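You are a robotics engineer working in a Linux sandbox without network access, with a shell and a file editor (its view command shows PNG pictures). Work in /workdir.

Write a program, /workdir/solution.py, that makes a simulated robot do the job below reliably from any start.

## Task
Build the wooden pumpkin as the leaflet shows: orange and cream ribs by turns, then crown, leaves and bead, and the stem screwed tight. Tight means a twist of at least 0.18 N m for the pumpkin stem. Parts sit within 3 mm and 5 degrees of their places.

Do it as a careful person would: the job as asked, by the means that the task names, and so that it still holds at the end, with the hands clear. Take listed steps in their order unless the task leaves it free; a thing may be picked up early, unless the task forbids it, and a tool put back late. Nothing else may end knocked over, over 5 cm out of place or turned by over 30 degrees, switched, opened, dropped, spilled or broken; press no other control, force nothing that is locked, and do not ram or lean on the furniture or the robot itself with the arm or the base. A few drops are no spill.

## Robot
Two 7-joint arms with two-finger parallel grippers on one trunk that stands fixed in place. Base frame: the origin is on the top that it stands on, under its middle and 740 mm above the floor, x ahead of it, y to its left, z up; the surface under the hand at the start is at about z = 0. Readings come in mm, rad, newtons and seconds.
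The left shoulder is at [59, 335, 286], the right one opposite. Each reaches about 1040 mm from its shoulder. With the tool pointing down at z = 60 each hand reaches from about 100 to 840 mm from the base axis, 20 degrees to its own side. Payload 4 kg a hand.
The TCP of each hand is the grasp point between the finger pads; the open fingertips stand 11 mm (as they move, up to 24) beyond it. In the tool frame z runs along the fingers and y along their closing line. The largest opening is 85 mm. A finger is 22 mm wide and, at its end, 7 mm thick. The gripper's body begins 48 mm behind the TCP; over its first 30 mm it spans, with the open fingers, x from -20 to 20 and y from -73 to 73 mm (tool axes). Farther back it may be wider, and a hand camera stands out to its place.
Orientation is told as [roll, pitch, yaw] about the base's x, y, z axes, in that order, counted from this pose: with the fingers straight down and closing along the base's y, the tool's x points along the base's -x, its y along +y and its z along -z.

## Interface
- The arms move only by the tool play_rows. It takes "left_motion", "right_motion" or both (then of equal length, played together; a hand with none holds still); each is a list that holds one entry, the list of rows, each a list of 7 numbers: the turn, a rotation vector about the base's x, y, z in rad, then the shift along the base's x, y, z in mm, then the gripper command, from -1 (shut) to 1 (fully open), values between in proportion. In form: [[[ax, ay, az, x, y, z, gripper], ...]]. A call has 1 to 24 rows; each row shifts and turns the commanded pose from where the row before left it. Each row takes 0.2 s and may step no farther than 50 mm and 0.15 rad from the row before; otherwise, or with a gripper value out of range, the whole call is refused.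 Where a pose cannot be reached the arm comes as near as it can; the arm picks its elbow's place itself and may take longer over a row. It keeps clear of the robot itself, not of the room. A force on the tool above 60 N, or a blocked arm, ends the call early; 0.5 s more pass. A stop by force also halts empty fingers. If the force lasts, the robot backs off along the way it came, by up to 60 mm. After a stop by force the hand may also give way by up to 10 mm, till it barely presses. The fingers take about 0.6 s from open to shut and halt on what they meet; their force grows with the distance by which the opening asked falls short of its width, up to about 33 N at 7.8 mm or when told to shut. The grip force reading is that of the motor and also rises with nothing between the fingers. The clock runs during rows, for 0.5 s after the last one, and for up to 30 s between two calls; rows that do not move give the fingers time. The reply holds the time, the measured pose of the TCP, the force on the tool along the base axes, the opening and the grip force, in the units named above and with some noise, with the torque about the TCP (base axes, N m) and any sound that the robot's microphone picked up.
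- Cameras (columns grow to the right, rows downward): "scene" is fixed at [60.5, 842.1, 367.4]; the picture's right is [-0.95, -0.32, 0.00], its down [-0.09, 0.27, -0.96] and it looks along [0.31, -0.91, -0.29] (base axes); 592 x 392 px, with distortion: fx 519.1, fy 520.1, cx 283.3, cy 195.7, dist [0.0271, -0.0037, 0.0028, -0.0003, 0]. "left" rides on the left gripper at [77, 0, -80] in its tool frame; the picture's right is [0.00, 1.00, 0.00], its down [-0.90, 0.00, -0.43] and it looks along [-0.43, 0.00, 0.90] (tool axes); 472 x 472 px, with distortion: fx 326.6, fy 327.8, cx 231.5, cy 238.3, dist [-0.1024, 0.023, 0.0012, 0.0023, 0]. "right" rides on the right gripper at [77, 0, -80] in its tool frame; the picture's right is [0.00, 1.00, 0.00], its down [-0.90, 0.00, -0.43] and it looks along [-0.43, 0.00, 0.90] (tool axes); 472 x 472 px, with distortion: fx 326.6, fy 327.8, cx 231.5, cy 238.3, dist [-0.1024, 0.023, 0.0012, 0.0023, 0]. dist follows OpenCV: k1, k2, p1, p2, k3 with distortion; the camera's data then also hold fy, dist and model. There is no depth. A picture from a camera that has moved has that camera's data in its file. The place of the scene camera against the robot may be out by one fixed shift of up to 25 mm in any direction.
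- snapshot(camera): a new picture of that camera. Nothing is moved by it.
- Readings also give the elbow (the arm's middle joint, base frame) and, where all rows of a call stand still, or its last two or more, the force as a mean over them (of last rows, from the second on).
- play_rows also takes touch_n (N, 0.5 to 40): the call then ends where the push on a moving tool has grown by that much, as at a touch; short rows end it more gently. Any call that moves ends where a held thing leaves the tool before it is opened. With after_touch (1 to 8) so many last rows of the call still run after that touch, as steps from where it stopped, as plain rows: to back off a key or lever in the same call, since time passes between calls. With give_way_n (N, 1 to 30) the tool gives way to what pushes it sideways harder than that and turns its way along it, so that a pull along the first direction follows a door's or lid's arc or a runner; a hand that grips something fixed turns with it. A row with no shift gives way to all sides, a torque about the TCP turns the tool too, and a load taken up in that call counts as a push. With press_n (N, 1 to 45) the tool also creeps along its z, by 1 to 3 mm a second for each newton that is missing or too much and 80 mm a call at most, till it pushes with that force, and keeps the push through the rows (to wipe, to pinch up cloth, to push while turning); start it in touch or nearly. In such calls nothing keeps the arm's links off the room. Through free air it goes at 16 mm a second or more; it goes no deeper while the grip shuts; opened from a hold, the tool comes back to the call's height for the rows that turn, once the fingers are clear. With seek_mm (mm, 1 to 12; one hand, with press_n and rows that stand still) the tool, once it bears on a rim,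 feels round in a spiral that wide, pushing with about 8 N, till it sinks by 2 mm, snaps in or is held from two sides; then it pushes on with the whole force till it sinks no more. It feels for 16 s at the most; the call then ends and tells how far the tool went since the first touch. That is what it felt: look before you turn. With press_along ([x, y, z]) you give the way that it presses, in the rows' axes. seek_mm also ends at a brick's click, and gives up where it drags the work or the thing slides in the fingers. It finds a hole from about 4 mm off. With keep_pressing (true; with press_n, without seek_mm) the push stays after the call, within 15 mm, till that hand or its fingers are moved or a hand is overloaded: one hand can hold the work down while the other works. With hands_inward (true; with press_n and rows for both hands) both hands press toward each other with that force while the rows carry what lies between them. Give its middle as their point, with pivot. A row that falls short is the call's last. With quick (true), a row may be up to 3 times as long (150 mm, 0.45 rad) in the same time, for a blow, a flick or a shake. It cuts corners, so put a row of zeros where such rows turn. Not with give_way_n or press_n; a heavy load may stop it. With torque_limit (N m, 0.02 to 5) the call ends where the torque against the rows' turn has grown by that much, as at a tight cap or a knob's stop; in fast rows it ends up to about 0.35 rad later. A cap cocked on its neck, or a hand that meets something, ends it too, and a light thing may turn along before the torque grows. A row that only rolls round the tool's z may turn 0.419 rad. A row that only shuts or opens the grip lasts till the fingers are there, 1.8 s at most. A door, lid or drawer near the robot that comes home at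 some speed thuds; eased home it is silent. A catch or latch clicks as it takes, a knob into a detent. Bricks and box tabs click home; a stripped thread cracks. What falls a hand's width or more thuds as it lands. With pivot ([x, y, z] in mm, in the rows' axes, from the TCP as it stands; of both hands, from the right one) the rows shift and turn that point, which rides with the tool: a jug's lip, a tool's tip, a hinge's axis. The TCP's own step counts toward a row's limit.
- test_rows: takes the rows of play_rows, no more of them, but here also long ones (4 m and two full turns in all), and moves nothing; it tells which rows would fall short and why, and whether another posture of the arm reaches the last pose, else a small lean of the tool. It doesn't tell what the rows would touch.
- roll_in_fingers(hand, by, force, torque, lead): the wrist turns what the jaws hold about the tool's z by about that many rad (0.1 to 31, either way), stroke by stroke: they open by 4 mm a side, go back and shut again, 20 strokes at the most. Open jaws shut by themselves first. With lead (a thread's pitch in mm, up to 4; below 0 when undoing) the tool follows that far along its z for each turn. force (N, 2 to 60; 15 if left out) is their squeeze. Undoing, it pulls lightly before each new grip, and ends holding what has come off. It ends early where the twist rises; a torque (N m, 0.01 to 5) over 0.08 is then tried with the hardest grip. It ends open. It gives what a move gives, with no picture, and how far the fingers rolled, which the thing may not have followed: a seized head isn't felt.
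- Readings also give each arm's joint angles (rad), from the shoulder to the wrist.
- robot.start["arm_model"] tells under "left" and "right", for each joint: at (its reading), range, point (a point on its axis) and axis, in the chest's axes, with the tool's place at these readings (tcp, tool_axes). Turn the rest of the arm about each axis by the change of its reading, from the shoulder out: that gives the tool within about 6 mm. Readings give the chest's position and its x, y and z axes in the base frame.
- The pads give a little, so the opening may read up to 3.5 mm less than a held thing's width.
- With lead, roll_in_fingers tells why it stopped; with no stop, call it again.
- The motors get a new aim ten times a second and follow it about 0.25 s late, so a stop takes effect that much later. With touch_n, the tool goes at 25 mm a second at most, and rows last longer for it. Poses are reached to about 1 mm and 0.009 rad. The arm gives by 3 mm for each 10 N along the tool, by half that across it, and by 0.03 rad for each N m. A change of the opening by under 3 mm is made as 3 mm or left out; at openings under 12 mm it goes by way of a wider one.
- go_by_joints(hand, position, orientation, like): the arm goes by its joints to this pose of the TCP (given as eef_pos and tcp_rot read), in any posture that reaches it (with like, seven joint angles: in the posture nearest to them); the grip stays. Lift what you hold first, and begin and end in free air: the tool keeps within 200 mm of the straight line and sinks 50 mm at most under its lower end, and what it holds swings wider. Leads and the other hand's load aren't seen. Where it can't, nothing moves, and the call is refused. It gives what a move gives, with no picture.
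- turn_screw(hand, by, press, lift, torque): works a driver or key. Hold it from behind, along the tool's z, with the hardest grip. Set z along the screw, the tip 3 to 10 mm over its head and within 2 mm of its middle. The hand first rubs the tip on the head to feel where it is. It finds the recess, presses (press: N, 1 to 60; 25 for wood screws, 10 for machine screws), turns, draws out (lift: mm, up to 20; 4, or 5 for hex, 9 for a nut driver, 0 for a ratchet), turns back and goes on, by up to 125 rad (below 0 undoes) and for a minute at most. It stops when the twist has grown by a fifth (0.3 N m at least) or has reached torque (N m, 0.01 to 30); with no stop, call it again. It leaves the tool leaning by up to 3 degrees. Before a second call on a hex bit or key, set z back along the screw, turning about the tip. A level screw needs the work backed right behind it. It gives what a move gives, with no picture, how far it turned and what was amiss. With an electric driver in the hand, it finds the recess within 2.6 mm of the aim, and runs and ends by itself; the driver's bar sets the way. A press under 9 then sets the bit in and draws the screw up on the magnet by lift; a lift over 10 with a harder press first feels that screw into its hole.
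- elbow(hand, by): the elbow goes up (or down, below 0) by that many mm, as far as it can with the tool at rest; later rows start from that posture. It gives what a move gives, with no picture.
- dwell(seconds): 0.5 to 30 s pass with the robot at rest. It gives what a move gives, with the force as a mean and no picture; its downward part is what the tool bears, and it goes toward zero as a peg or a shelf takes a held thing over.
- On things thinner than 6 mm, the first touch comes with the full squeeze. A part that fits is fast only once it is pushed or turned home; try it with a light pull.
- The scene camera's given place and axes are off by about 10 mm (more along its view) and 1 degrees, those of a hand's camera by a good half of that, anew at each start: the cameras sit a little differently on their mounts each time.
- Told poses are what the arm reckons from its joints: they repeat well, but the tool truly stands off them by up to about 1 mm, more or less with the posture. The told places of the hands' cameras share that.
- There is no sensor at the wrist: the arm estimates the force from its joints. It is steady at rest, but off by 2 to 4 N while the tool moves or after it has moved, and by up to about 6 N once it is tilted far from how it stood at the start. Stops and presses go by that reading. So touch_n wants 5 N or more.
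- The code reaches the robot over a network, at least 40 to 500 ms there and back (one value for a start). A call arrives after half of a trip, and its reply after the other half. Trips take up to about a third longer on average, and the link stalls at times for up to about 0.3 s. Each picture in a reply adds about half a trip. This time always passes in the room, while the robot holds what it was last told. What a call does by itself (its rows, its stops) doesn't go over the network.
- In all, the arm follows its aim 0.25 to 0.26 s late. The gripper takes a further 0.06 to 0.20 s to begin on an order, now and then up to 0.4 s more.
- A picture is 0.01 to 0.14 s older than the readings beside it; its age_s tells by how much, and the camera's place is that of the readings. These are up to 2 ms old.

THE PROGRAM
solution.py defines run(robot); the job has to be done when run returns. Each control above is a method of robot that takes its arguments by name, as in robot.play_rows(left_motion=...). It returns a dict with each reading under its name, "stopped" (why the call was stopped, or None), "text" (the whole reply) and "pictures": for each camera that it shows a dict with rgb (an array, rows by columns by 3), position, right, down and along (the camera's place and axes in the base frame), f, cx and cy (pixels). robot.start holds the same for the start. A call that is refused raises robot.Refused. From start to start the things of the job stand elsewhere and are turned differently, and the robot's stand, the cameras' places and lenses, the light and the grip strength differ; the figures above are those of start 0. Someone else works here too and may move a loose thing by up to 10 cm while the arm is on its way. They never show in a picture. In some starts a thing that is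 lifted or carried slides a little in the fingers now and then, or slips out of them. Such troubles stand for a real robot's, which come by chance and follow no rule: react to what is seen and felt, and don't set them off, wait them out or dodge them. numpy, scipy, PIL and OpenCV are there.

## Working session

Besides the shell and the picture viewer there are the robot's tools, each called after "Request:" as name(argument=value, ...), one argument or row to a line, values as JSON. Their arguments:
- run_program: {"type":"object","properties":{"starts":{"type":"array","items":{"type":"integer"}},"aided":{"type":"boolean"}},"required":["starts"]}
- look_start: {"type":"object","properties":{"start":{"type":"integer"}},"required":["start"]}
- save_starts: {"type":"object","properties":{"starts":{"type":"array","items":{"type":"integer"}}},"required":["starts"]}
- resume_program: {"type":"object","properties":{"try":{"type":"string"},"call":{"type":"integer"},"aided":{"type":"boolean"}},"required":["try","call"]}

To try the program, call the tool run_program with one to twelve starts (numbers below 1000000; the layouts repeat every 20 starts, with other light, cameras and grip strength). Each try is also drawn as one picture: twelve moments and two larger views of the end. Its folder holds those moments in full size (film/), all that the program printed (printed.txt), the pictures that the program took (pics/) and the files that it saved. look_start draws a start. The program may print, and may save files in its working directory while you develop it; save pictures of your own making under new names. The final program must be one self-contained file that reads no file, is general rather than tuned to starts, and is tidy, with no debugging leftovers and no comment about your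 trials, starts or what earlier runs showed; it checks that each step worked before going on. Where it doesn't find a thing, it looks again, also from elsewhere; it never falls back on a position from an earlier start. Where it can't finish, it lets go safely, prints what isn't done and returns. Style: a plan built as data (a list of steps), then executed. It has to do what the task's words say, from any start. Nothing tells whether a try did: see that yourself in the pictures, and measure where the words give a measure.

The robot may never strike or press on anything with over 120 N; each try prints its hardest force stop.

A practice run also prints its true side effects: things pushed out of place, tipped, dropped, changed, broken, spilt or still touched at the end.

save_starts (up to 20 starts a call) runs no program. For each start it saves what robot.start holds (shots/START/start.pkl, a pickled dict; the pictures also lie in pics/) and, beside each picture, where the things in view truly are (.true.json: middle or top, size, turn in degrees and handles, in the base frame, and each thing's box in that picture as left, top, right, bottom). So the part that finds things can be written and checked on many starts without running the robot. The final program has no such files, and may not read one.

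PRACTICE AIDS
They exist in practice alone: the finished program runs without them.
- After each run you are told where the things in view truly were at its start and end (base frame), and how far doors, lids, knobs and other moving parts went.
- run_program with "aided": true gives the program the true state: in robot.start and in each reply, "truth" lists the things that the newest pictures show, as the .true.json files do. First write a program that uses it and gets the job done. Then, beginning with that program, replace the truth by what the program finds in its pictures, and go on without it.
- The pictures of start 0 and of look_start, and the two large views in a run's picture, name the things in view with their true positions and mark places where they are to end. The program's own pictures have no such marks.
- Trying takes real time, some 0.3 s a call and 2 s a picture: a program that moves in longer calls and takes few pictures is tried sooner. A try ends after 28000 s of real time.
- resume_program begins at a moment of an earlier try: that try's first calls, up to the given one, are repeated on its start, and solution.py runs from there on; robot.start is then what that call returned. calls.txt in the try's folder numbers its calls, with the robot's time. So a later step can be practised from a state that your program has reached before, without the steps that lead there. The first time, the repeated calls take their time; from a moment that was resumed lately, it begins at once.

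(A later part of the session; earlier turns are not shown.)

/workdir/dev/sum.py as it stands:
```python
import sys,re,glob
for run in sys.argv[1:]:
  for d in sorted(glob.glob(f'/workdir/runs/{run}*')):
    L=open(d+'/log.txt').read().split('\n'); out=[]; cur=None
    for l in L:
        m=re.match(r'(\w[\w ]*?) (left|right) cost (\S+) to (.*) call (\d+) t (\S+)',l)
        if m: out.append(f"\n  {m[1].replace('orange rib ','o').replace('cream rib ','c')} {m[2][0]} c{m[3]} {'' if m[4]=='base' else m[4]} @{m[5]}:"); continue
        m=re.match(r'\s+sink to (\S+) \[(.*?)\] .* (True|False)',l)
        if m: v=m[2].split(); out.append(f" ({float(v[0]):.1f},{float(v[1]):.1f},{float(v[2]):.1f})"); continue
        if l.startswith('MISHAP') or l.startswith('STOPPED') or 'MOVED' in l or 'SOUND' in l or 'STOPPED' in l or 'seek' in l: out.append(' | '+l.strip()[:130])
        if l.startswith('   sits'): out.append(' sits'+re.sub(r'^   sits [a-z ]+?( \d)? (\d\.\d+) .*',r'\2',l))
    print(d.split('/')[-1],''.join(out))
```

```bash
cd /workdir; cat /tmp/mock.log | cut -c1-420; python dev/sum.py 022 | grep -v "^  [oc][1-5] [lr] c[0-9.]*  @[0-9]*: ([-0-9.,]*) sits[01].[0-9]*$" | cut -c1-520
```

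```text
1 ok 7 s sim 448 | o1L2.17 o2L1.39 o3L0.95 o4L0.93 o5L0.82 c1R0.99 c2R0.36 c3R0.53 c4R1.77 c5L2.43 crownL4.69 largeL0.94 smallR4.64 beadR2.91 stemR5.13>[400.  50.   0.] stemR0.6
2 ok 10 s sim 450 | o1L2.12 o2L1.36 o3L0.86 o4L0.39 o5L1.69 c1R1.16 c2R0.66 c3R1.02 c4R1.52 c5R2.19 crownR0.99 largeL1.55 smallR5.39 beadR3.2 stemR5.88>[300. -50.   0.] stemR0.95
3 ok 8 s sim 446 | o1L0.9 o2L0.59 o3L0.5 o4L0.39 o5L0.74 c1R1.0 c2R0.46 c3R0.94 c4R1.77 c5L4.06 crownR1.15 largeL4.81 smallR3.25 beadR1.17 stemR10.2>[250. 100.   0.] stemR0.36
4 FAILED no hand has a way to move the cream rib 5 53 s sim 191 | o1L2.0 o2L1.46 o3L1.11 o4L0.8 o5L0.68 c1R1.08 c2R0.78 c3R1.16 c4R2.0 <MISHAP NoWay('no hand has a way>move the c5') call 0>
5 FAILED no hand has a way to move the small leaf 5 s sim 255 | o1L1.38 o2L1.06 o3L1.04 o4L0.92 o5L2.59 c1L0.25 c2L0.32 c3L0.41 c4L1.36 c5L2.07 crownL0.77 largeL1.63 <MISHAP NoWay('no hand has a way>move the small') call 0>
6 FAILED no hand has a way to move the bead 15 s sim 307 | o1L0.6 o2L0.76 o3R0.93 o4R0.27 o5R0.29 c1R2.89 c2R2.51 c3R2.21 c4R2.34 c5R3.19 crownR0.79 largeR7.39 smallR6.38 <MISHAP NoWay('no hand has a way>move the bead') call 0>
7 ok 9 s sim 480 | o1L2.28 o2R1.86 o3R0.99 o4R2.68 o5R3.73 c1R1.15 c2R0.94 c3R1.69 c4R2.28 c5R7.48 crownR2.64 largeR1.44 smallR1.66 beadR3.78 stemR6.12>[ 472.45 -100.     14.57] stemR4.32>[ 450. -150.    0.] stemR0.56
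8 ok 9 s sim 463 | o1L1.32 o2L1.34 o3L1.14 o4L2.61 o5L2.68 c1L0.45 c2L0.48 c3L1.36 c4L1.91 c5R4.17 crownL2.71 largeL1.33 smallL1.58 beadL1.03 stemR5.12>[ 450. -150.    0.] stemR1.77
9 FAILED no hand has a way to move the orange rib 4 1 s sim 63 | o1L1.68 o2L1.56 o3L1.86 <MISHAP NoWay('no hand has a way>move the o4') call 0>
10 FAILED no hand has a way to move the small leaf 5 s sim 261 | o1L0.57 o2L0.4 o3L0.61 o4L0.96 o5L1.5 c1L0.26 c2L0.28 c3L0.36 c4L0.86 c5L2.91 crownL0.36 largeL3.4 <MISHAP NoWay('no hand has a way>move the small') call 0>
Traceback (most recent call last):
  File "/workdir/dev/mock.py", line 34, in <module>
    LOG.clear(); shop=mock_shop(s); t0=time.time(); res=mock_run(shop)
                                                        ~~~~~~~~^^^^^^
  File "/workdir/dev/mock.py", line 29, in mock_run
    for action,part,details in steps or PLAN: persist(shop,partial(action,shop,shop.things[part],*details),tries=3)
                                              ~~~~~~~^^^^^^^^^^^^^^^^^^^^^^^^^^^^^^^^^^^^^^^^^^^^^^^^^^^^^^^^^^^^^^
  File "/workdir/src/l_plan.py", line 19, in persist
    return action()
  File "/workdir/src/k_fitting.py", line 151, in bring
    move = next_move(shop, thing, [Spot(place, shop.base) for place in places(shop, thing)])
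  File "/workdir/src/j_handling.py", line 140, in next_move
    if move := first_move(here, 0) or first_move(here, 1) or first_move(here, 2):
               ~~~~~~~~~~^^^^^^^^^
  File "/workdir/src/j_handling.py", line 135, in first_move
    return last_move(shop, thing, start, goals)
  File "/workdir/src/j_handling.py", line 117, in last_move
    move = choose_move(shop, thing, start, goals, holds)
  File "/workdir/src/j_handling.py", line 64, in choose_move
    efforts, joints = effort(hand, start.pose @ tools)
                                   ^^^^^^^^^^
  File "/workdir/src/j_handling.py", line 13, in pose
    return self.place if self.support is None else self.support.pose @ self.place
                                                   ~~~~~~~~~~~~~~~~~~^~~~~~~~~~~~
ValueError: matmul: Input operand 0 does not have enough dimensions (has 0, gufunc core with signature (n?,k),(k,m?)->(n?,m?) requires 1)
022_start141 
  c1 r c0.99  @224: (0.2,0.6,8.9) (0.9,0.1,0.4) sits0.99
  c2 r c0.36  @259: (-0.1,-0.2,4.2) (0.1,0.3,-0.3) sits0.99
  c3 r c0.78  @283: (0.3,-0.9,6.1) (0.1,0.0,5.9) (0.1,0.8,6.0) (0.3,-1.1,6.3) (0.8,0.1,4.2) (0.6,-0.4,0.3) sits0.99
  c5 l c2.43  @379: (-0.4,0.3,3.8) (-0.1,0.2,-0.7) sits0.99
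  crown l c4.68  @408: (-0.4,0.4,40.3) (-0.3,0.3,7.8) sits0.96
  large leaf l c0.95  @434: (-0.1,0.1,27.9) (0.1,-0.3,-0.0) sits0.96
  small leaf r c4.65  @459: (-0.5,0.4,29.2) | [482] play_rows STOPPED: stopped in row 2 (right hand): it sank and bears again, or is held from two sides; the commanded pose is  | seek [-1.7  0.3  2.9] stopped in row 2 (right hand): it sank and bears again, or is held from two sides; the commanded pose is now sits0.73
  bead r c2.97  @486: (-0.8,0.6,13.4) (-0.8,0.7,-0.5) sits0.87
  stem r c5.14 [400.  50.   0.] @510:
  stem r c0.6  @529: (-0.9,0.3,0.5) sits0.88 | [559] play_rows STOPPED: stopped in row 5 (left hand): the torque grew by the amount asked; the commanded pose is now the measured sits0.88
022_start144 
  c1 r c1.08  @226: (-0.7,-0.1,4.4) (-0.8,-0.2,-0.2) sits0.99
  c2 r c0.78  @253: (-0.1,-0.1,9.4) (0.1,0.1,0.1) sits0.99
  c4 r c2.02  @314: (-1.3,-0.5,4.3) (-1.2,-0.6,4.3) (-0.1,-0.0,1.0) sits0.99 | MISHAP NoWay('no hand has a way to move the cream rib 5') call 355 | MISHAP NoWay('no hand has a way to move the cream rib 5') call 355 | MISHAP NoWay('no hand has a way to move the cream rib 5') call 355 | STOPPED no hand has a way to move the cream rib 5
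022_start151 
  c3 r c0.49  @274: (0.5,-0.1,8.6) (0.2,0.2,0.4) sits0.99
  c4 r c0.81  @314: (0.5,-0.0,9.6) (-0.2,-0.6,8.2) (0.5,1.0,7.9) (-0.1,-1.5,8.2) (1.7,-0.6,8.2) (-0.4,0.7,8.3) (-1.7,1.4,8.3) (1.6,-1.1,8.4) (1.5,0.9,8.2) (-1.2,-1.2,8.2) | MISHAP Failed('the cream rib 4 does not go in') call 431
  c4 r c0.42  @431: (-0.2,-0.7,8.4) (0.6,0.1,8.6) (-0.6,1.0,8.1) (0.3,-0.9,8.1) (2.2,0.3,-0.6) sits0.99
  c5 r c4.86  @494: (-1.4,-0.6,5.4) (0.1,-0.3,0.7) sits0.99
  crown l c2.78  @533: (-0.2,0.1,39.6) (-0.7,0.1,7.7) sits0.98
  large leaf l c1.43  @560: (-0.8,-0.1,27.5) (-0.9,-0.0,0.0) sits1.0
  small leaf r c5.08  @588: (-0.7,-0.0,20.0) (-0.1,-0.8,0.1) sits0.72 | MISHAP Lost('the small leaf is not where it was') call 612 sits0.8 | MISHAP NoWay('the small leaf is not to be found') call 692 | MISHAP NoWay('the small leaf is not to be found') call 765 | MISHAP NoWay('the small leaf is not to be found') call 842 | STOPPED the small leaf is not to be found
022_start152 
  o2 r c0.6  @136: (-0.1,-0.8,7.9) (0.8,-0.5,6.5) (0.7,0.8,7.0) (0.3,-2.1,10.4) (1.6,0.2,7.7) (-0.9,-0.3,10.5) (-0.2,0.9,10.2) (0.7,-0.3,6.1) (0.9,0.9,6.4) (-1.1,-2.0,10.3) | MISHAP Failed('the orange rib 2 does not go in') call 259
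  o2 r c0.29  @259: (0.1,-0.1,10.4) (-0.4,0.5,1.0) sits0.99
  o3 r c0.47  @291: | [301] play_rows STOPPED: stopped in row 9 (right hand): the held thing left the tool; the commanded pose is now the measured one | [301] SOUND ['heard: thud'] | MISHAP Lost('the orange rib 3 is not where it was') call 301
  o3 r c1.61 hand @308: | [318] play_rows STOPPED: stopped in row 14 (right hand): the held thing left the tool; the commanded pose is now the measured one | [318] SOUND ['heard: thud'] | MISHAP Lost('the orange rib 3 is not where it was') call 318
  o3 r c1.35 hand @325:
  o3 l c1.77  @345: | [347] play_rows STOPPED: stopped in row 17 (left hand): the held thing left the tool; the commanded pose is now the measured one | [347] SOUND ['heard: thud'] | MISHAP Lost('the orange rib 3 is not where it was') call 347
  o3 r c5.55 hand @354:
  o4 r c1.27  @391: (0.5,0.5,10.0) (0.4,0.2,0.4) sits1.0
  o5 r c1.55  @431: (-0.8,0.3,4.6) (-1.0,0.1,4.3) (-0.3,0.1,0.9) sits0.99
  c1 r c0.22  @473: (-0.1,-0.3,10.1) (-0.7,0.5,0.4) sits0.99 | MISHAP Lost('the cream rib 1 is not where it was') call 510 sits0.93
  c2 r c0.42  @513: (-0.2,-0.9,9.9) (-0.6,0.3,0.5) sits0.99
  crown l c1.64  @626: (-0.4,0.2,39.6) (-0.1,0.7,7.0) sits0.96
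  large leaf r c4.97  @650: | [663] play_rows STOPPED: stopped in row 13 (right hand): the held thing left the tool; the commanded pose is now the measured one | MISHAP Lost('the large leaf is not where it was') call 663 | MOVED large leaf (657, array([254., 385.,   4., 122.])) 667 [ 446. -131.    4.  109.] | MISHAP NoWay('no hand has a way to move the large leaf') call 670 | MISHAP NoWay('no hand has a way to move the large leaf') call 670 | MISHAP NoWay('no hand has a way to move the large leaf') call 670 | STOPP
022_start154 
  c3 r c0.44  @274: (0.3,-0.3,9.6) (-0.4,0.3,0.8) sits0.99
  crown r c1.35  @364: (0.1,-0.5,39.3) (-0.0,-0.3,7.8) sits0.98
  large leaf l c1.85  @388: (-0.2,-0.2,28.3) (0.4,-0.3,0.4) sits0.94
  small leaf r c19.4 [ 300. -350.    0.] @412:
  small leaf r c1.44  @431: (0.2,-0.2,20.1) (0.4,-0.6,-0.2) sits0.95
  bead r c0.68  @457: (-0.2,-0.3,11.8) (-0.6,-0.7,-0.5) sits0.98
  stem r c11.9 [400. 100.   0.] @482:
  stem r c0.9  @501: (1.0,-0.7,0.9) | seek [ 6.6 -6.5 10.3] None (-0.1,-0.6,0.6) sits0.83 | [588] play_rows STOPPED: stopped in row 10 (left hand): the torque grew by the amount asked; the commanded pose is now the measure sits0.84
022_start155 
  o1 r c1.39  @106: (-0.3,-0.9,9.6) (0.2,-0.1,1.4) sits0.99
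  o2 r c0.89  @144: (-0.5,-0.1,9.3) (-0.2,0.3,0.6) sits0.99
  o3 r c0.41  @180: (-0.2,0.3,8.1) (0.1,0.7,8.1) (1.0,-1.6,8.0) (0.9,0.6,-0.2) sits1.0
  o5 r c0.39  @273: (-0.3,-0.2,9.2) (0.2,-0.3,0.3) sits0.99
  c1 r c0.91  @314: | MISHAP Lost('the cream rib 1 is not where it was') call 323 | [324] play_rows STOPPED: stopped in row 1 (right hand): the held thing left the tool; the commanded pose is now the measured one sits0.28 | MISHAP NoWay('the cream rib 1 is not to be found') call 397 | MISHAP NoWay('the cream rib 1 is not to be found') call 466 | MISHAP NoWay('the cream rib 1 is not to be found') call 538 | STOPPED the cream rib 1 is not to be found
022_start156 
  c4 l c1.27  @303: (0.0,0.0,4.6) (-0.2,0.4,4.1) (0.1,-0.1,0.2) sits1.0
  c5 l c2.97  @344: (0.5,-0.2,3.6) (1.0,0.2,-1.9) sits1.0
  crown l c1.17  @368: (0.5,0.1,39.5) (0.3,0.1,7.9) sits0.99
  large leaf l c1.2  @392: (-0.5,0.3,28.5) (0.6,0.2,1.1) sits0.96
  small leaf l c1.29  @417: (-0.0,0.1,19.8) (-0.7,0.1,-0.1) sits0.96
  bead l c0.65  @440: (0.4,0.1,20.9) | [461] play_rows STOPPED: stopped in row 2 (left hand): it sank and bears again, or is held from two sides; the commanded pose is n | seek [2.5 0.7 1.5] stopped in row 2 (left hand): it sank and bears again, or is held from two sides; the commanded pose is now the sits0.94
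  stem r c5.07 [ 250. -150.    0.] @465:
  stem l c1.56  @485: (-0.0,0.4,1.5) | seek [3.  6.1 9.2] None (0.4,-0.1,1.1) | seek [ 0.9  5.9 11.4] None (-0.2,0.9,1.3) | seek [7.7 2.  7.7] None (0.3,0.5,1.3) | seek [7.4 3.2 8. ] None (0.1,0.4,1.6) | seek [ 1.1  7.3 10. ] None (0.0,0.8,1.3) | seek [7.  4.3 9.5] None (-1.5,2.1,4.2) | seek [-0.4  4.   8.1] None (1.5,-1.9,3.9) | seek [ 2.1 -1.3  8.9] None | MISHAP Lost('the base is not where it was') call 572 | [574] SOUND ['heard: thud, thud']
  stem l c0.26  @582: | MISHAP Lost('the base is not where it was') call 587
  stem l c0.26  @614: | MISHAP Lost('the base is not where it was') call 619
  stem l c0.26  @635: | MISHAP Lost('the base is not where it was') call 640
  stem l c0.26  @656: | MISHAP Lost('the base is not where it was') call 662
  stem l c0.26  @681: | MISHAP Lost('the base is not where it was') call 686
  stem l c0.26  @705: | MISHAP Lost('the base is not where it was') call 710
  stem l c0.26  @729: | MISHAP Lost('the base is not where it was') call 734 | STOPPED the base is not where it was
022_start158 
  o2 l c0.4  @136: (-0.1,0.4,4.0) (-0.0,0.2,0.1) sits0.99
  o3 l c0.63  @160: (0.0,-0.1,4.8) (-0.2,-0.1,4.7) (-0.0,-0.4,5.8) (-0.5,0.6,5.4) (-0.2,-0.6,6.0) (0.2,-0.2,6.4) (-0.3,-0.5,8.6) (-0.5,0.9,1.4) sits1.0
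  crown l c0.51  @414: (-0.3,0.2,40.1) (-0.0,0.4,8.3) sits0.91
  large leaf l c6.69  @439: (0.1,-0.0,27.5) (0.4,-0.3,0.2) sits0.96
  small leaf l c4.38  @464: (0.3,0.5,19.3) (0.2,0.5,-0.1) sits0.96 | MISHAP NoWay('no hand has a way to move the bead') call 489 | MISHAP NoWay('no hand has a way to move the bead') call 489 | MISHAP NoWay('no hand has a way to move the bead') call 489 | STOPPED no hand has a way to move the bead
022_start160 
  c1 r c0.91  @233: (-0.8,0.7,3.9) (-0.6,0.4,-0.7) sits0.99
  c3 r c0.37  @284: (-0.1,-0.1,4.2) (-0.2,0.1,0.1) sits0.99
  crown l c1.33  @355: (0.1,-0.4,39.7) (0.5,-0.2,7.6) sits0.84
  large leaf l c2.21  @379: (0.4,-0.3,38.2) | seek [-6.2 -7.   9.5] None (0.1,0.1,28.2) (0.2,0.0,1.1) sits0.94
  small leaf r c2.0  @416: (0.1,0.1,20.1) (0.2,0.5,-0.3) sits0.96
  bead r c3.92  @443: (-0.6,0.3,12.3) (-0.8,1.0,0.3) sits0.83
  stem r c2.72 [ 419.44 -411.22   14.57] @468:
  stem l c10.86 [400. 100.   0.] @486:
  stem l c0.21  @507: (1.1,0.1,0.5) sits0.84 | [588] play_rows STOPPED: stopped in row 3 (left hand): the torque grew by the amount asked; the commanded pose is now the measured sits0.66
022_start163 
  o4 l c0.39  @181: | [191] play_rows STOPPED: stopped in row 7 (left hand): the held thing left the tool; the commanded pose is now the measured one | MISHAP Lost('the orange rib 4 is not where it was') call 191 | MISHAP NoWay('the orange rib 4 is not to be found') call 267 | MISHAP NoWay('the orange rib 4 is not to be found') call 343 | MISHAP NoWay('the orange rib 4 is not to be found') call 421 | STOPPED the orange rib 4 is not to be found
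022_start167 
  o1 r c1.66  @105: (-0.6,-0.4,4.2) (-0.5,-0.4,-0.2) sits0.95
  o3 r c1.48  @150: (0.1,0.2,8.5) (-0.4,0.4,9.0) (0.6,1.9,8.7) (-0.1,-1.2,8.3) (1.3,-0.7,9.1) (-0.9,-1.1,9.3) (-0.5,1.1,9.0) (1.5,-1.6,8.7) (0.9,1.3,8.7) (-0.6,-1.1,8.4) | MISHAP Failed('the orange rib 3 does not go in') call 254
  o3 r c1.08  @254: (-0.3,-0.8,8.3) (0.1,-0.1,8.7) (-0.7,1.2,7.9) (-0.5,-1.0,7.5) (0.9,-0.1,8.9) (-1.1,-0.3,8.8) (-1.6,1.9,8.8) (1.4,-0.7,5.4) (2.1,0.8,0.3) sits1.0
  o4 r c1.87  @345: (0.1,0.3,4.8) (-0.3,0.2,0.2) sits0.99
  o5 r c3.64  @369: (0.3,0.1,7.8) (0.1,-0.2,-0.4) sits1.0
  c1 r c1.14  @405: (-1.2,-0.4,4.0) (-1.3,-0.2,3.9) (-0.0,0.1,1.5) (-0.0,0.1,1.5) sits0.99
  c2 r c1.18  @445: (-0.3,-0.2,4.6) (-0.2,-0.1,-0.2) sits1.0
  c3 r c1.3  @472: (-0.6,-0.3,5.0) (-0.7,-0.3,5.1) (-0.4,-0.2,6.8) (-1.3,0.8,5.9) (-0.6,-1.2,6.6) (1.2,-0.0,10.4) (-1.8,-0.2,5.8) (-1.8,0.4,5.5) (1.6,-2.1,10.1) (0.9,1.9,10.0) (-1.3,-0.7,1.1) sits0.99
  c4 r c2.48  @597: (-0.5,0.0,8.1) (0.2,0.2,0.3) sits0.99
  crown r c2.65  @658: (0.6,0.1,40.7) (0.0,-0.3,7.6) sits0.96
  large leaf r c1.48  @684: (-0.0,0.2,28.2) (-0.0,-0.7,1.2) sits0.92
  small leaf r c1.86  @708: (0.6,-0.1,20.1) (0.2,-0.1,0.3) sits1.0
  bead r c3.75  @733: (-0.5,0.3,20.8) | [755] play_rows STOPPED: stopped in row 2 (right hand): it sank and bears again, or is held from two sides; the commanded pose is  | seek [-0.7  0.5  0.2] stopped in row 2 (right hand): it sank and bears again, or is held from two sides; the commanded pose is now sits1.0
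  stem r c7.25 [130.56 161.22  14.57] @759:
  stem r c5.88 [ 350. -150.    0.] @778:
  stem r c0.97  @797: (0.4,0.7,1.0) | seek [ 4.2 -0.1  5.8] None (0.5,0.8,1.1) | seek [3.2 2.  6. ] None (0.5,1.3,0.7) sits0.87 | [890] play_rows STOPPED: stopped in row 7 (right hand): the torque grew by the amount asked; the commanded pose is now the measure | MOVED pumpkin base (838, array([ 258., -361.,   92.,  146.])) 892 [ 257. -358.   92.  137.] | MISHAP Lost('the base is not where it was') call 924 | [940] play_rows STOPPED: stopped in row 6 (right hand): the torque grew by the amount asked; the commanded p
022_start168  | MOVED pumpkin base (41, array([251., 271.,  92., -45.])) 45 [201. 318.  92. -46.] | MISHAP Lost('the base is not where it was') call 45 | MISHAP Failed('the pictures of the base do not agree') call 75 | MISHAP Failed('the pictures of the base do not agree') call 96 | MISHAP Failed('the pictures of the base do not agree') call 140 | MISHAP Failed('the pictures of the base do not agree') call 162 | MISHAP Failed('the pictures of the base do not agree') call 184 | MISHAP Failed('the pictures of the bas
```

```bash
cd /workdir && for s in 141 154 160 167; do echo == $s; sed -n '/   stroke 0/,$p' runs/022_start$s/log.txt | grep -v "STOPPED\|measure" | sed -e "s/('leaflet[^)]*)//; s/('crown[^)]*)//; s/('wooden[^)]*)//; s/the torque grew.*/TORQUE/; s/\[[0-9., -]*\], //g; s/pumpkin //g" | awk '/ open /{printf " o%s\n",$0; next} /stroke/{printf "%s",$0; next} {print}' | sed 's/  */ /g; s/\(\.[0-9][0-9]\)[0-9]*/\1/g' | cut -c1-150 | head -36; done
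```

```text
== 141
 probe stop rolled -0.0 aim 0.00 [-0.29 -0.29 -0.07] [-0.8 1.1 -0.8] 26.9
 truth [('base', -30.0), , ('large leaf', -5.0), ('small leaf', 127.0), , ('stem', 15.0)]
 probe 0 rolled 0.04 aim 0.04 [-0.26 -0.17 -0.13] [0.3 1.7 0.3] 26.9
 probe 1 rolled 0.08 aim 0.08 [-0.04 -0.15 -0.17] [-0.1 1.1 0.8] 26.9
 truth [('base', -30.0), , ('large leaf', -5.0), ('small leaf', 127.0), , ('stem', 11.0)]
 probe 2 rolled 0.12 aim 0.12 [-0.12 -0.42 -0.25] [-0.6 1.2 0.2] 26.9
 probe 3 rolled 0.15 aim 0.16 [-0.13 -0.17 -0.2 ] [-1.1 1.3 0.2] 26.9
 truth [('base', -30.0), , ('large leaf', -5.0), ('small leaf', 127.0), , ('stem', 6.0)]
 probe 4 rolled 0.19 aim 0.20 [-0.3 -0.12 -0.18] [0. 2.5 0.4] 26.9
 probe 5 rolled 0.23 aim 0.24 [-0.21 -0.12 -0.2 ] [-0.5 1.8 0.1] 26.9
 truth [('base', -30.0), , ('large leaf', -5.0), ('small leaf', 127.0), , ('stem', 2.0)]
 probe 6 rolled 0.28 aim 0.28 [-0.37 -0.26 -0.02] [-3.9 1.9 1.3] 26.9
 probe 7 rolled 0.32 aim 0.32 [-0.31 -0.17 -0.25] [-3.5 2. 0.9] 26.9
 truth [('base', -30.0), , ('large leaf', -5.0), ('small leaf', 127.0), , ('stem', -3.0)]
 probe back rolled 0.30 aim 0.30 [-0.26 -0.11 -0.35] [-3.3 2. 1.4] 26.9
 probe back rolled 0.28 aim 0.28 [-0.27 -0.12 -0.31] [-2.4 1.2 1.2] 26.9
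 probe back rolled 0.26 aim 0.26 [-0.16 -0.27 -0.25] [-0.7 1.1 -0.5] 26.9
 probe back rolled 0.24 aim 0.24 [-0.16 -0.25 -0.15] [-0.4 1.2 0.1] 26.9
 sits stem 0.88 79 [-0.19 0.08 4.94] [ 15.17 4.98 133.77] TRUE [-0.65 0.01 3.85] tilt 0 (mine 0.2) yaw 1.0 (mine -39.3)
== 154
 stroke 0 2.09 [235.4 41.7 228.9] 26.7 [-5. -1.7 0.7] [ 0.1 -0.16 0.05] None o open [0.13 0.14 0.01]
 stroke 1 2.09 [235.6 41.4 228.3] 26.7 [ 2. -0.2 1.3] [ 0.35 -0.11 0.01] None o open [0.15 0. 0.11]
 stroke 2 2.09 [234.8 41.4 228.5] 26.7 [-0.4 0.3 0.6] [ 0.07 -0.2 0.09] None o open [0.19 0.12 0.04]
 stroke 3 2.09 [235.8 41.6 229. ] 26.7 [ 0.8 -0.5 0. ] [ 0.13 -0.04 0. ] None o open [ 0.29 -0.09 0.17]
 stroke 4 2.09 [235.3 41.3 228.6] 26.7 [-1.6 -0.8 1. ] [ 0.18 -0.4 0.02] None o open [ 0.28 -0.35 0.05]
 stroke 5 2.09 [235.3 41.6 228.9] 26.4 [ 0.4 -0.7 -0.5] [ 0.24 0.1 -0.09] None o open [-0.09 -0.06 -0.09]
 stroke 6 2.09 [235.7 41.7 229. ] 26.4 [ 0.4 -1.1 -0.7] [ 0.26 -0.15 0.06] None o open [ 0.24 -0.11 0.04]
 stroke 7 2.09 [235.2 41.6 228.8] 26.4 [-0.3 1.3 -1.6] [-0.01 0.05 0.01] None o open [-0.03 -0.14 0.12]
 stroke 8 2.09 [235.4 41.6 228.5] 26.4 [-2.2 -0.4 0.5] [ 0.25 -0.37 0.2 ] None o open [0.13 0.12 0.12]
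 stroke 9 2.09 [234.8 41.6 228.6] 26.4 [-0.7 -0.5 0.4] [ 0.18 -0.14 0. ] None o open [0.12 0.1 0.09]
 stroke 10 2.09 [235.7 41.8 228.7] 26.4 [-1.1 0.7 1.5] [-0.02 -0.23 0. ] None o open [ 0.3 -0.1 -0.06]
 stroke 11 2.09 [235.2 41.8 228.9] 26.4 [0.5 0. 0.7] [ 0.1 0.01 -0.07] None o open [ 0.13 -0.32 0.03]
 probe stop rolled -0.00 aim -0.0 [-0.23 0.11 -0.14] [ 0.9 1.4 -0.7] 22.9
 truth [('base', -177.0), , ('large leaf', 29.0), ('small leaf', 159.0), , ('stem', -2.0)]
 probe 0 rolled 0.03 aim 0.04 [-0.16 0.08 0.03] [-0.2 1.1 -0.9] 22.9
 probe 1 rolled 0.07 aim 0.08 [0.13 0.06 0.12] [ 0.2 -0.1 -0.4] 22.9
 truth [('base', -177.0), , ('large leaf', 29.0), ('small leaf', 159.0), , ('stem', -6.0)]
 probe 2 rolled 0.11 aim 0.12 [0.18 0.01 0.16] [-0.7 0.1 -0.5] 22.9
 probe 3 rolled 0.15 aim 0.16 [0.11 0.08 0.17] [ 0.3 -0.1 0. ] 22.9
 truth [('base', -177.0), , ('large leaf', 29.0), ('small leaf', 159.0), , ('stem', -10.0)]
 probe 4 rolled 0.19 aim 0.2 [0.39 0.08 0.17] [ 0.8 -2.3 -0.4] 22.9
 probe 5 rolled 0.23 aim 0.24 [0.28 0.04 0.11] [ 0.5 -1.2 -0.6] 22.9
 truth [('base', -177.0), , ('large leaf', 29.0), ('small leaf', 158.0), , ('stem', -15.0)]
 probe 6 rolled 0.27 aim 0.28 [ 0.25 -0.18 0.12] [-1.1 -1.7 -0.7] 22.9
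 probe 7 rolled 0.31 aim 0.32 [ 0.14 -0.1 0.16] [-0.5 -1.7 0.1] 22.9
 truth [('base', -177.0), , ('large leaf', 29.0), ('small leaf', 158.0), , ('stem', -19.0)]
 probe back rolled 0.30 aim 0.3 [ 0.13 -0.16 0.02] [-0.3 -1.8 -0.2] 22.9
 probe back rolled 0.27 aim 0.28 [ 0.11 -0.09 -0.02] [-0.3 -0.5 -0.6] 22.9
 probe back rolled 0.26 aim 0.26 [ 0.1 0.02 -0.11] [ 0.5 -0.2 -0.2] 22.9
 probe back rolled 0.24 aim 0.24 [ 0.13 0.01 -0.14] [ 0.4 -0.4 -0.7] 22.9
 sits stem 0.84 74 [ 0.24 1.02 -1.95] [ -1.68 -12.64 39.62] TRUE [ 0.85 0.1 -0.29] tilt 0 (mine 0.1) yaw -16.0 (mine -50.7)
== 160
 stroke 0 2.10 [250.8 -19.1 227.9] 26.8 [-2. -3.2 1.8] [-0.03 0.03 0.05] None o open [0.05 0.07 0.09]
 stroke 1 2.09 [250.6 -18.7 228.5] 26.8 [-1.2 -3.5 0.6] [0.12 0.3 0.03] None o open [0.12 0.26 0.22]
 stroke 2 2.09 [250.7 -19. 228.9] 26.8 [-1.9 -3.6 2. ] [0.1 0.09 0.05] None o open [-0.04 -0.06 0.15]
 stroke 3 2.09 [250.7 -18.6 228.7] 26.8 [-2.2 1. 0.8] [0.02 0.07 0.06] None o open [0.13 0.24 0.15]
 stroke 4 2.09 [250.7 -18.8 228.3] 26.8 [-2.9 -1.6 0.7] [ 0.22 -0.1 0.05] None o open [0.27 0.01 0.07]
 stroke 5 2.09 [250.7 -18.9 228.5] 26.8 [-1.4 -1.8 0.7] [-0.14 0.08 0.09] None o open [-0.07 0.19 0.15]
 stroke 6 2.09 [250.6 -19. 228.4] 26.4 [-0.8 -4.1 1.6] [0.22 0.18 0.14] None o open [0.36 0.02 0.11]
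 stroke 7 2.10 [250.6 -19.1 228.3] 26.4 [ 0.1 -5.4 -0.9] [0.26 0.08 0.12] None o open [0.17 0.11 0.16]
 stroke 8 2.10 [250.8 -19.2 228.4] 26.4 [-3. -2.6 0.1] [-0.08 -0.15 0.1 ] None o open [-0.04 0.16 0.04]
 stroke 9 2.09 [250.7 -18.7 228.3] 26.4 [-3.3 -4.4 0.2] [ 0.43 -0.25 0.13] None o open [-0.01 0. 0.02]
 stroke 10 2.10 [250.8 -19. 228.8] 26.4 [-3.4 -2.1 2.3] [-0.1 -0.23 0.21] None o open [ 0.15 -0.09 0.11]
 stroke 11 2.09 [250.5 -18.9 228. ] 26.4 [-1.1 -0.1 1.8] [0.17 0.18 0.23] None o open [ 0.2 -0.04 0.1 ]
 probe stop rolled -0.0 aim -0.0 [ 0.23 -0.05 0.11] [ 0.7 -1.6 0. ] 26.4
 truth [('base', 150.0), , ('large leaf', 176.0), ('small leaf', -53.0), , ('stem', -75.0), ]
 probe 0 rolled 0.03 aim 0.04 [0.27 0.02 0.21] [ 1. -2.6 0.6] 26.4
 probe 1 rolled 0.07 aim 0.08 [ 0.12 -0.12 0.23] [ 0.3 -1.9 1.4] 26.4
 truth [('base', 150.0), , ('large leaf', 176.0), ('small leaf', -54.0), , ('stem', -79.0), ]
 probe 2 rolled 0.11 aim 0.12 [ 0.01 -0.08 0.15] [ 0.9 -1.2 1.5] 26.4
 probe 3 rolled 0.15 aim 0.16 [0.01 0.03 0.18] [ 1.4 -1.2 0.3] 26.4
 truth [('base', 150.0), , ('large leaf', 176.0), ('small leaf', -54.0), , ('stem', -84.0), ]
 probe 4 rolled 0.20 aim 0.2 [ 0. -0.08 0.21] [ 0.9 -1.2 -0.3] 26.4
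 probe 5 rolled 0.23 aim 0.24 [-0.01 -0.05 0.19] [ 0.9 -0.9 -0.8] 26.4
 truth [('base', 150.0), , ('large leaf', 176.0), ('small leaf', -54.0), , ('stem', -88.0), ]
 probe 6 rolled 0.27 aim 0.28 [ 0.05 -0.15 0.24] [ 0.7 -1.2 0.1] 26.4
 probe 7 rolled 0.32 aim 0.32 [-0.05 -0.05 0.27] [ 1.3 -0.6 -0.1] 26.4
 truth [('base', 150.0), , ('large leaf', 175.0), ('small leaf', -54.0), , ('stem', -93.0), ]
 probe back rolled 0.30 aim 0.3 [-0.04 -0.1 0.16] [ 1. -0.4 0.4] 26.4
 probe back rolled 0.27 aim 0.28 [ 0.02 -0.08 0.05] [ 0.9 -0.8 1. ] 26.4
 probe back rolled 0.26 aim 0.26 [-0.05 -0.13 0.04] [ 0.6 -0.2 0.8] 26.4
 probe back rolled 0.24 aim 0.24 [-0.15 -0.18 0.04] [0.4 0.4 1.2] 26.4
 sits stem 0.66 57 [ 0.23 -0.42 -1.26] [-48.63 53.82 29.05] TRUE [-0.23 1.41 -0.16] tilt 0 (mine 0.2) yaw -88.0 (mine -143.3)
== 167
 stroke 0 2.09 [ 257.1 -360.7 228.4] 26.6 [-4.3 -2.7 0.2] [-0.27 -0.22 0.02] None o open [-0.16 -0.27 -0.01]
 stroke 1 2.09 [ 256.9 -360.8 227.9] 26.6 [-2.8 -4. 1.9] [-0.06 -0.07 -0.05] None o open [-0.23 0.08 0.05]
 stroke 2 2.09 [ 256.9 -360.4 227.6] 26.6 [-1.6 -2.1 0.7] [-0.46 0.13 0.01] None o open [-0.01 0.03 0.02]
 stroke 3 2.09 [ 257. -360.1 227.8] 26.6 [-4. -1.6 0.7] [-0.23 0.01 0.07] None o open [-0.1 -0.03 0.01]
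 stroke 4 2.09 [ 256.6 -360.5 227.5] 26.6 [-3.9 -2.2 -0.6] [-0.07 -0.01 0.02] None o open [ 0.07 -0.36 -0.09]
 stroke 5 2.09 [ 256.7 -360.3 228.6] 26.3 [-6.2 -3.2 3.6] [ 0.31 0.13 -0.01] None o open [-0.22 0.03 0. ]
 stroke 6 2.09 [ 257.3 -360.2 228.8] 26.3 [-5.7 -0.1 2.2] [-0.13 -0.07 0.06] None o open [ 0.01 -0.12 -0.12]
 stroke 7 2.09 [ 256.1 -360.3 227.9] 26.3 [-6.4 -1.6 1.7] [ 0.14 0.04 -0.03] None o open [ 0.12 -0.19 0.05]
 stroke 8 2.09 [ 256. -360.3 227.9] 26.3 [-4.6 -1.7 3.9] [-0.02 0.1 -0.08] None o open [ 0. -0.33 0.07]
 stroke 9 2.10 [ 256.9 -359.7 228.4] 26.3 [-5.5 -1.9 4.4] [ 0.05 -0.11 0.13] None o open [-0.25 -0.1 0.15]
 stroke 10 2.09 [ 256.9 -359.6 228.1] 26.3 [-5.7 0.4 2. ] [-0.01 -0.17 0.07] None o open [-0.12 -0.17 0.14]
 stroke 11 2.09 [ 256.7 -359.1 228.5] 26.3 [-5.8 2.2 2.5] [ 0.11 -0.06 0.16] None o open [-0.07 -0.12 -0.07]
 probe stop rolled -0.0 aim -0.0 [ 0.13 -0.13 -0.02] [ 0. -0.3 0.1] 26.3
 MOVED base (838, array([ 258., -361., 92., 146.])) 892 [ 257. -358. 92. 137.]
 truth [('base', 137.0), , ('large leaf', 19.0), ('small leaf', 149.0), , ('stem', 160.0)]
 probe 0 rolled 0.03 aim 0.04 [ 0.3 -0.13 0.04] [-0.9 -0.8 0.1] 26.3
 probe 1 rolled 0.07 aim 0.08 [ 0.14 -0.08 0.16] [-1.4 0. 0. ] 26.3
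 truth [('base', 137.0), , ('large leaf', 19.0), ('small leaf', 149.0), , ('stem', 156.0)]
 probe 2 rolled 0.11 aim 0.12 [0.17 0.01 0.13] [-1.1 -0.6 -0.2] 26.3
 probe 3 rolled 0.15 aim 0.16 [ 0.09 -0.05 0.09] [-1. -0.5 -0.8] 26.3
 truth [('base', 137.0), , ('large leaf', 19.0), ('small leaf', 149.0), , ('stem', 151.0)]
 probe 4 rolled 0.19 aim 0.2 [-0.06 -0.14 0.12] [-1.6 0.9 -0.5] 26.3
 probe 5 rolled 0.23 aim 0.24 [0. 0.05 0.16] [-0.4 0.5 0.4] 26.3
 truth [('base', 137.0), , ('large leaf', 19.0), ('small leaf', 149.0), , ('stem', 147.0)]
 probe 6 rolled 0.27 aim 0.28 [-0.15 0.02 0.11] [-1.1 1.8 -0.3] 25.9
 probe 7 rolled 0.31 aim 0.32 [-0.19 -0.08 0.26] [-1.4 -0.7 -0.4] 25.9
 truth [('base', 137.0), , ('large leaf', 19.0), ('small leaf', 149.0), , ('stem', 145.0)]
 probe back rolled 0.30 aim 0.3 [-0.2 0.01 0.12] [-0.6 2.2 -0.8] 25.9
 probe back rolled 0.28 aim 0.28 [-0.22 -0.06 0.09] [-0.9 2.5 -0.4] 25.9
 probe back rolled 0.26 aim 0.26 [-0.26 0.06 0.01] [-0.5 2.7 -0.2] 25.9
 probe back rolled 0.24 aim 0.24 [-0.28 0.05 -0.05] [-0.6 2.4 -0.5] 25.9
MISHAP Lost('the base is not where it was') call 924
checkpoint 924 mishap t 1767.4
 search base at [ 260. -360. 0.] 540 call 926
 guess base 0.35 [ 261.91 -355.89 92. ] 0
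 search base at [ 261.91 -355.89 92. ] 465.14 call 929
```

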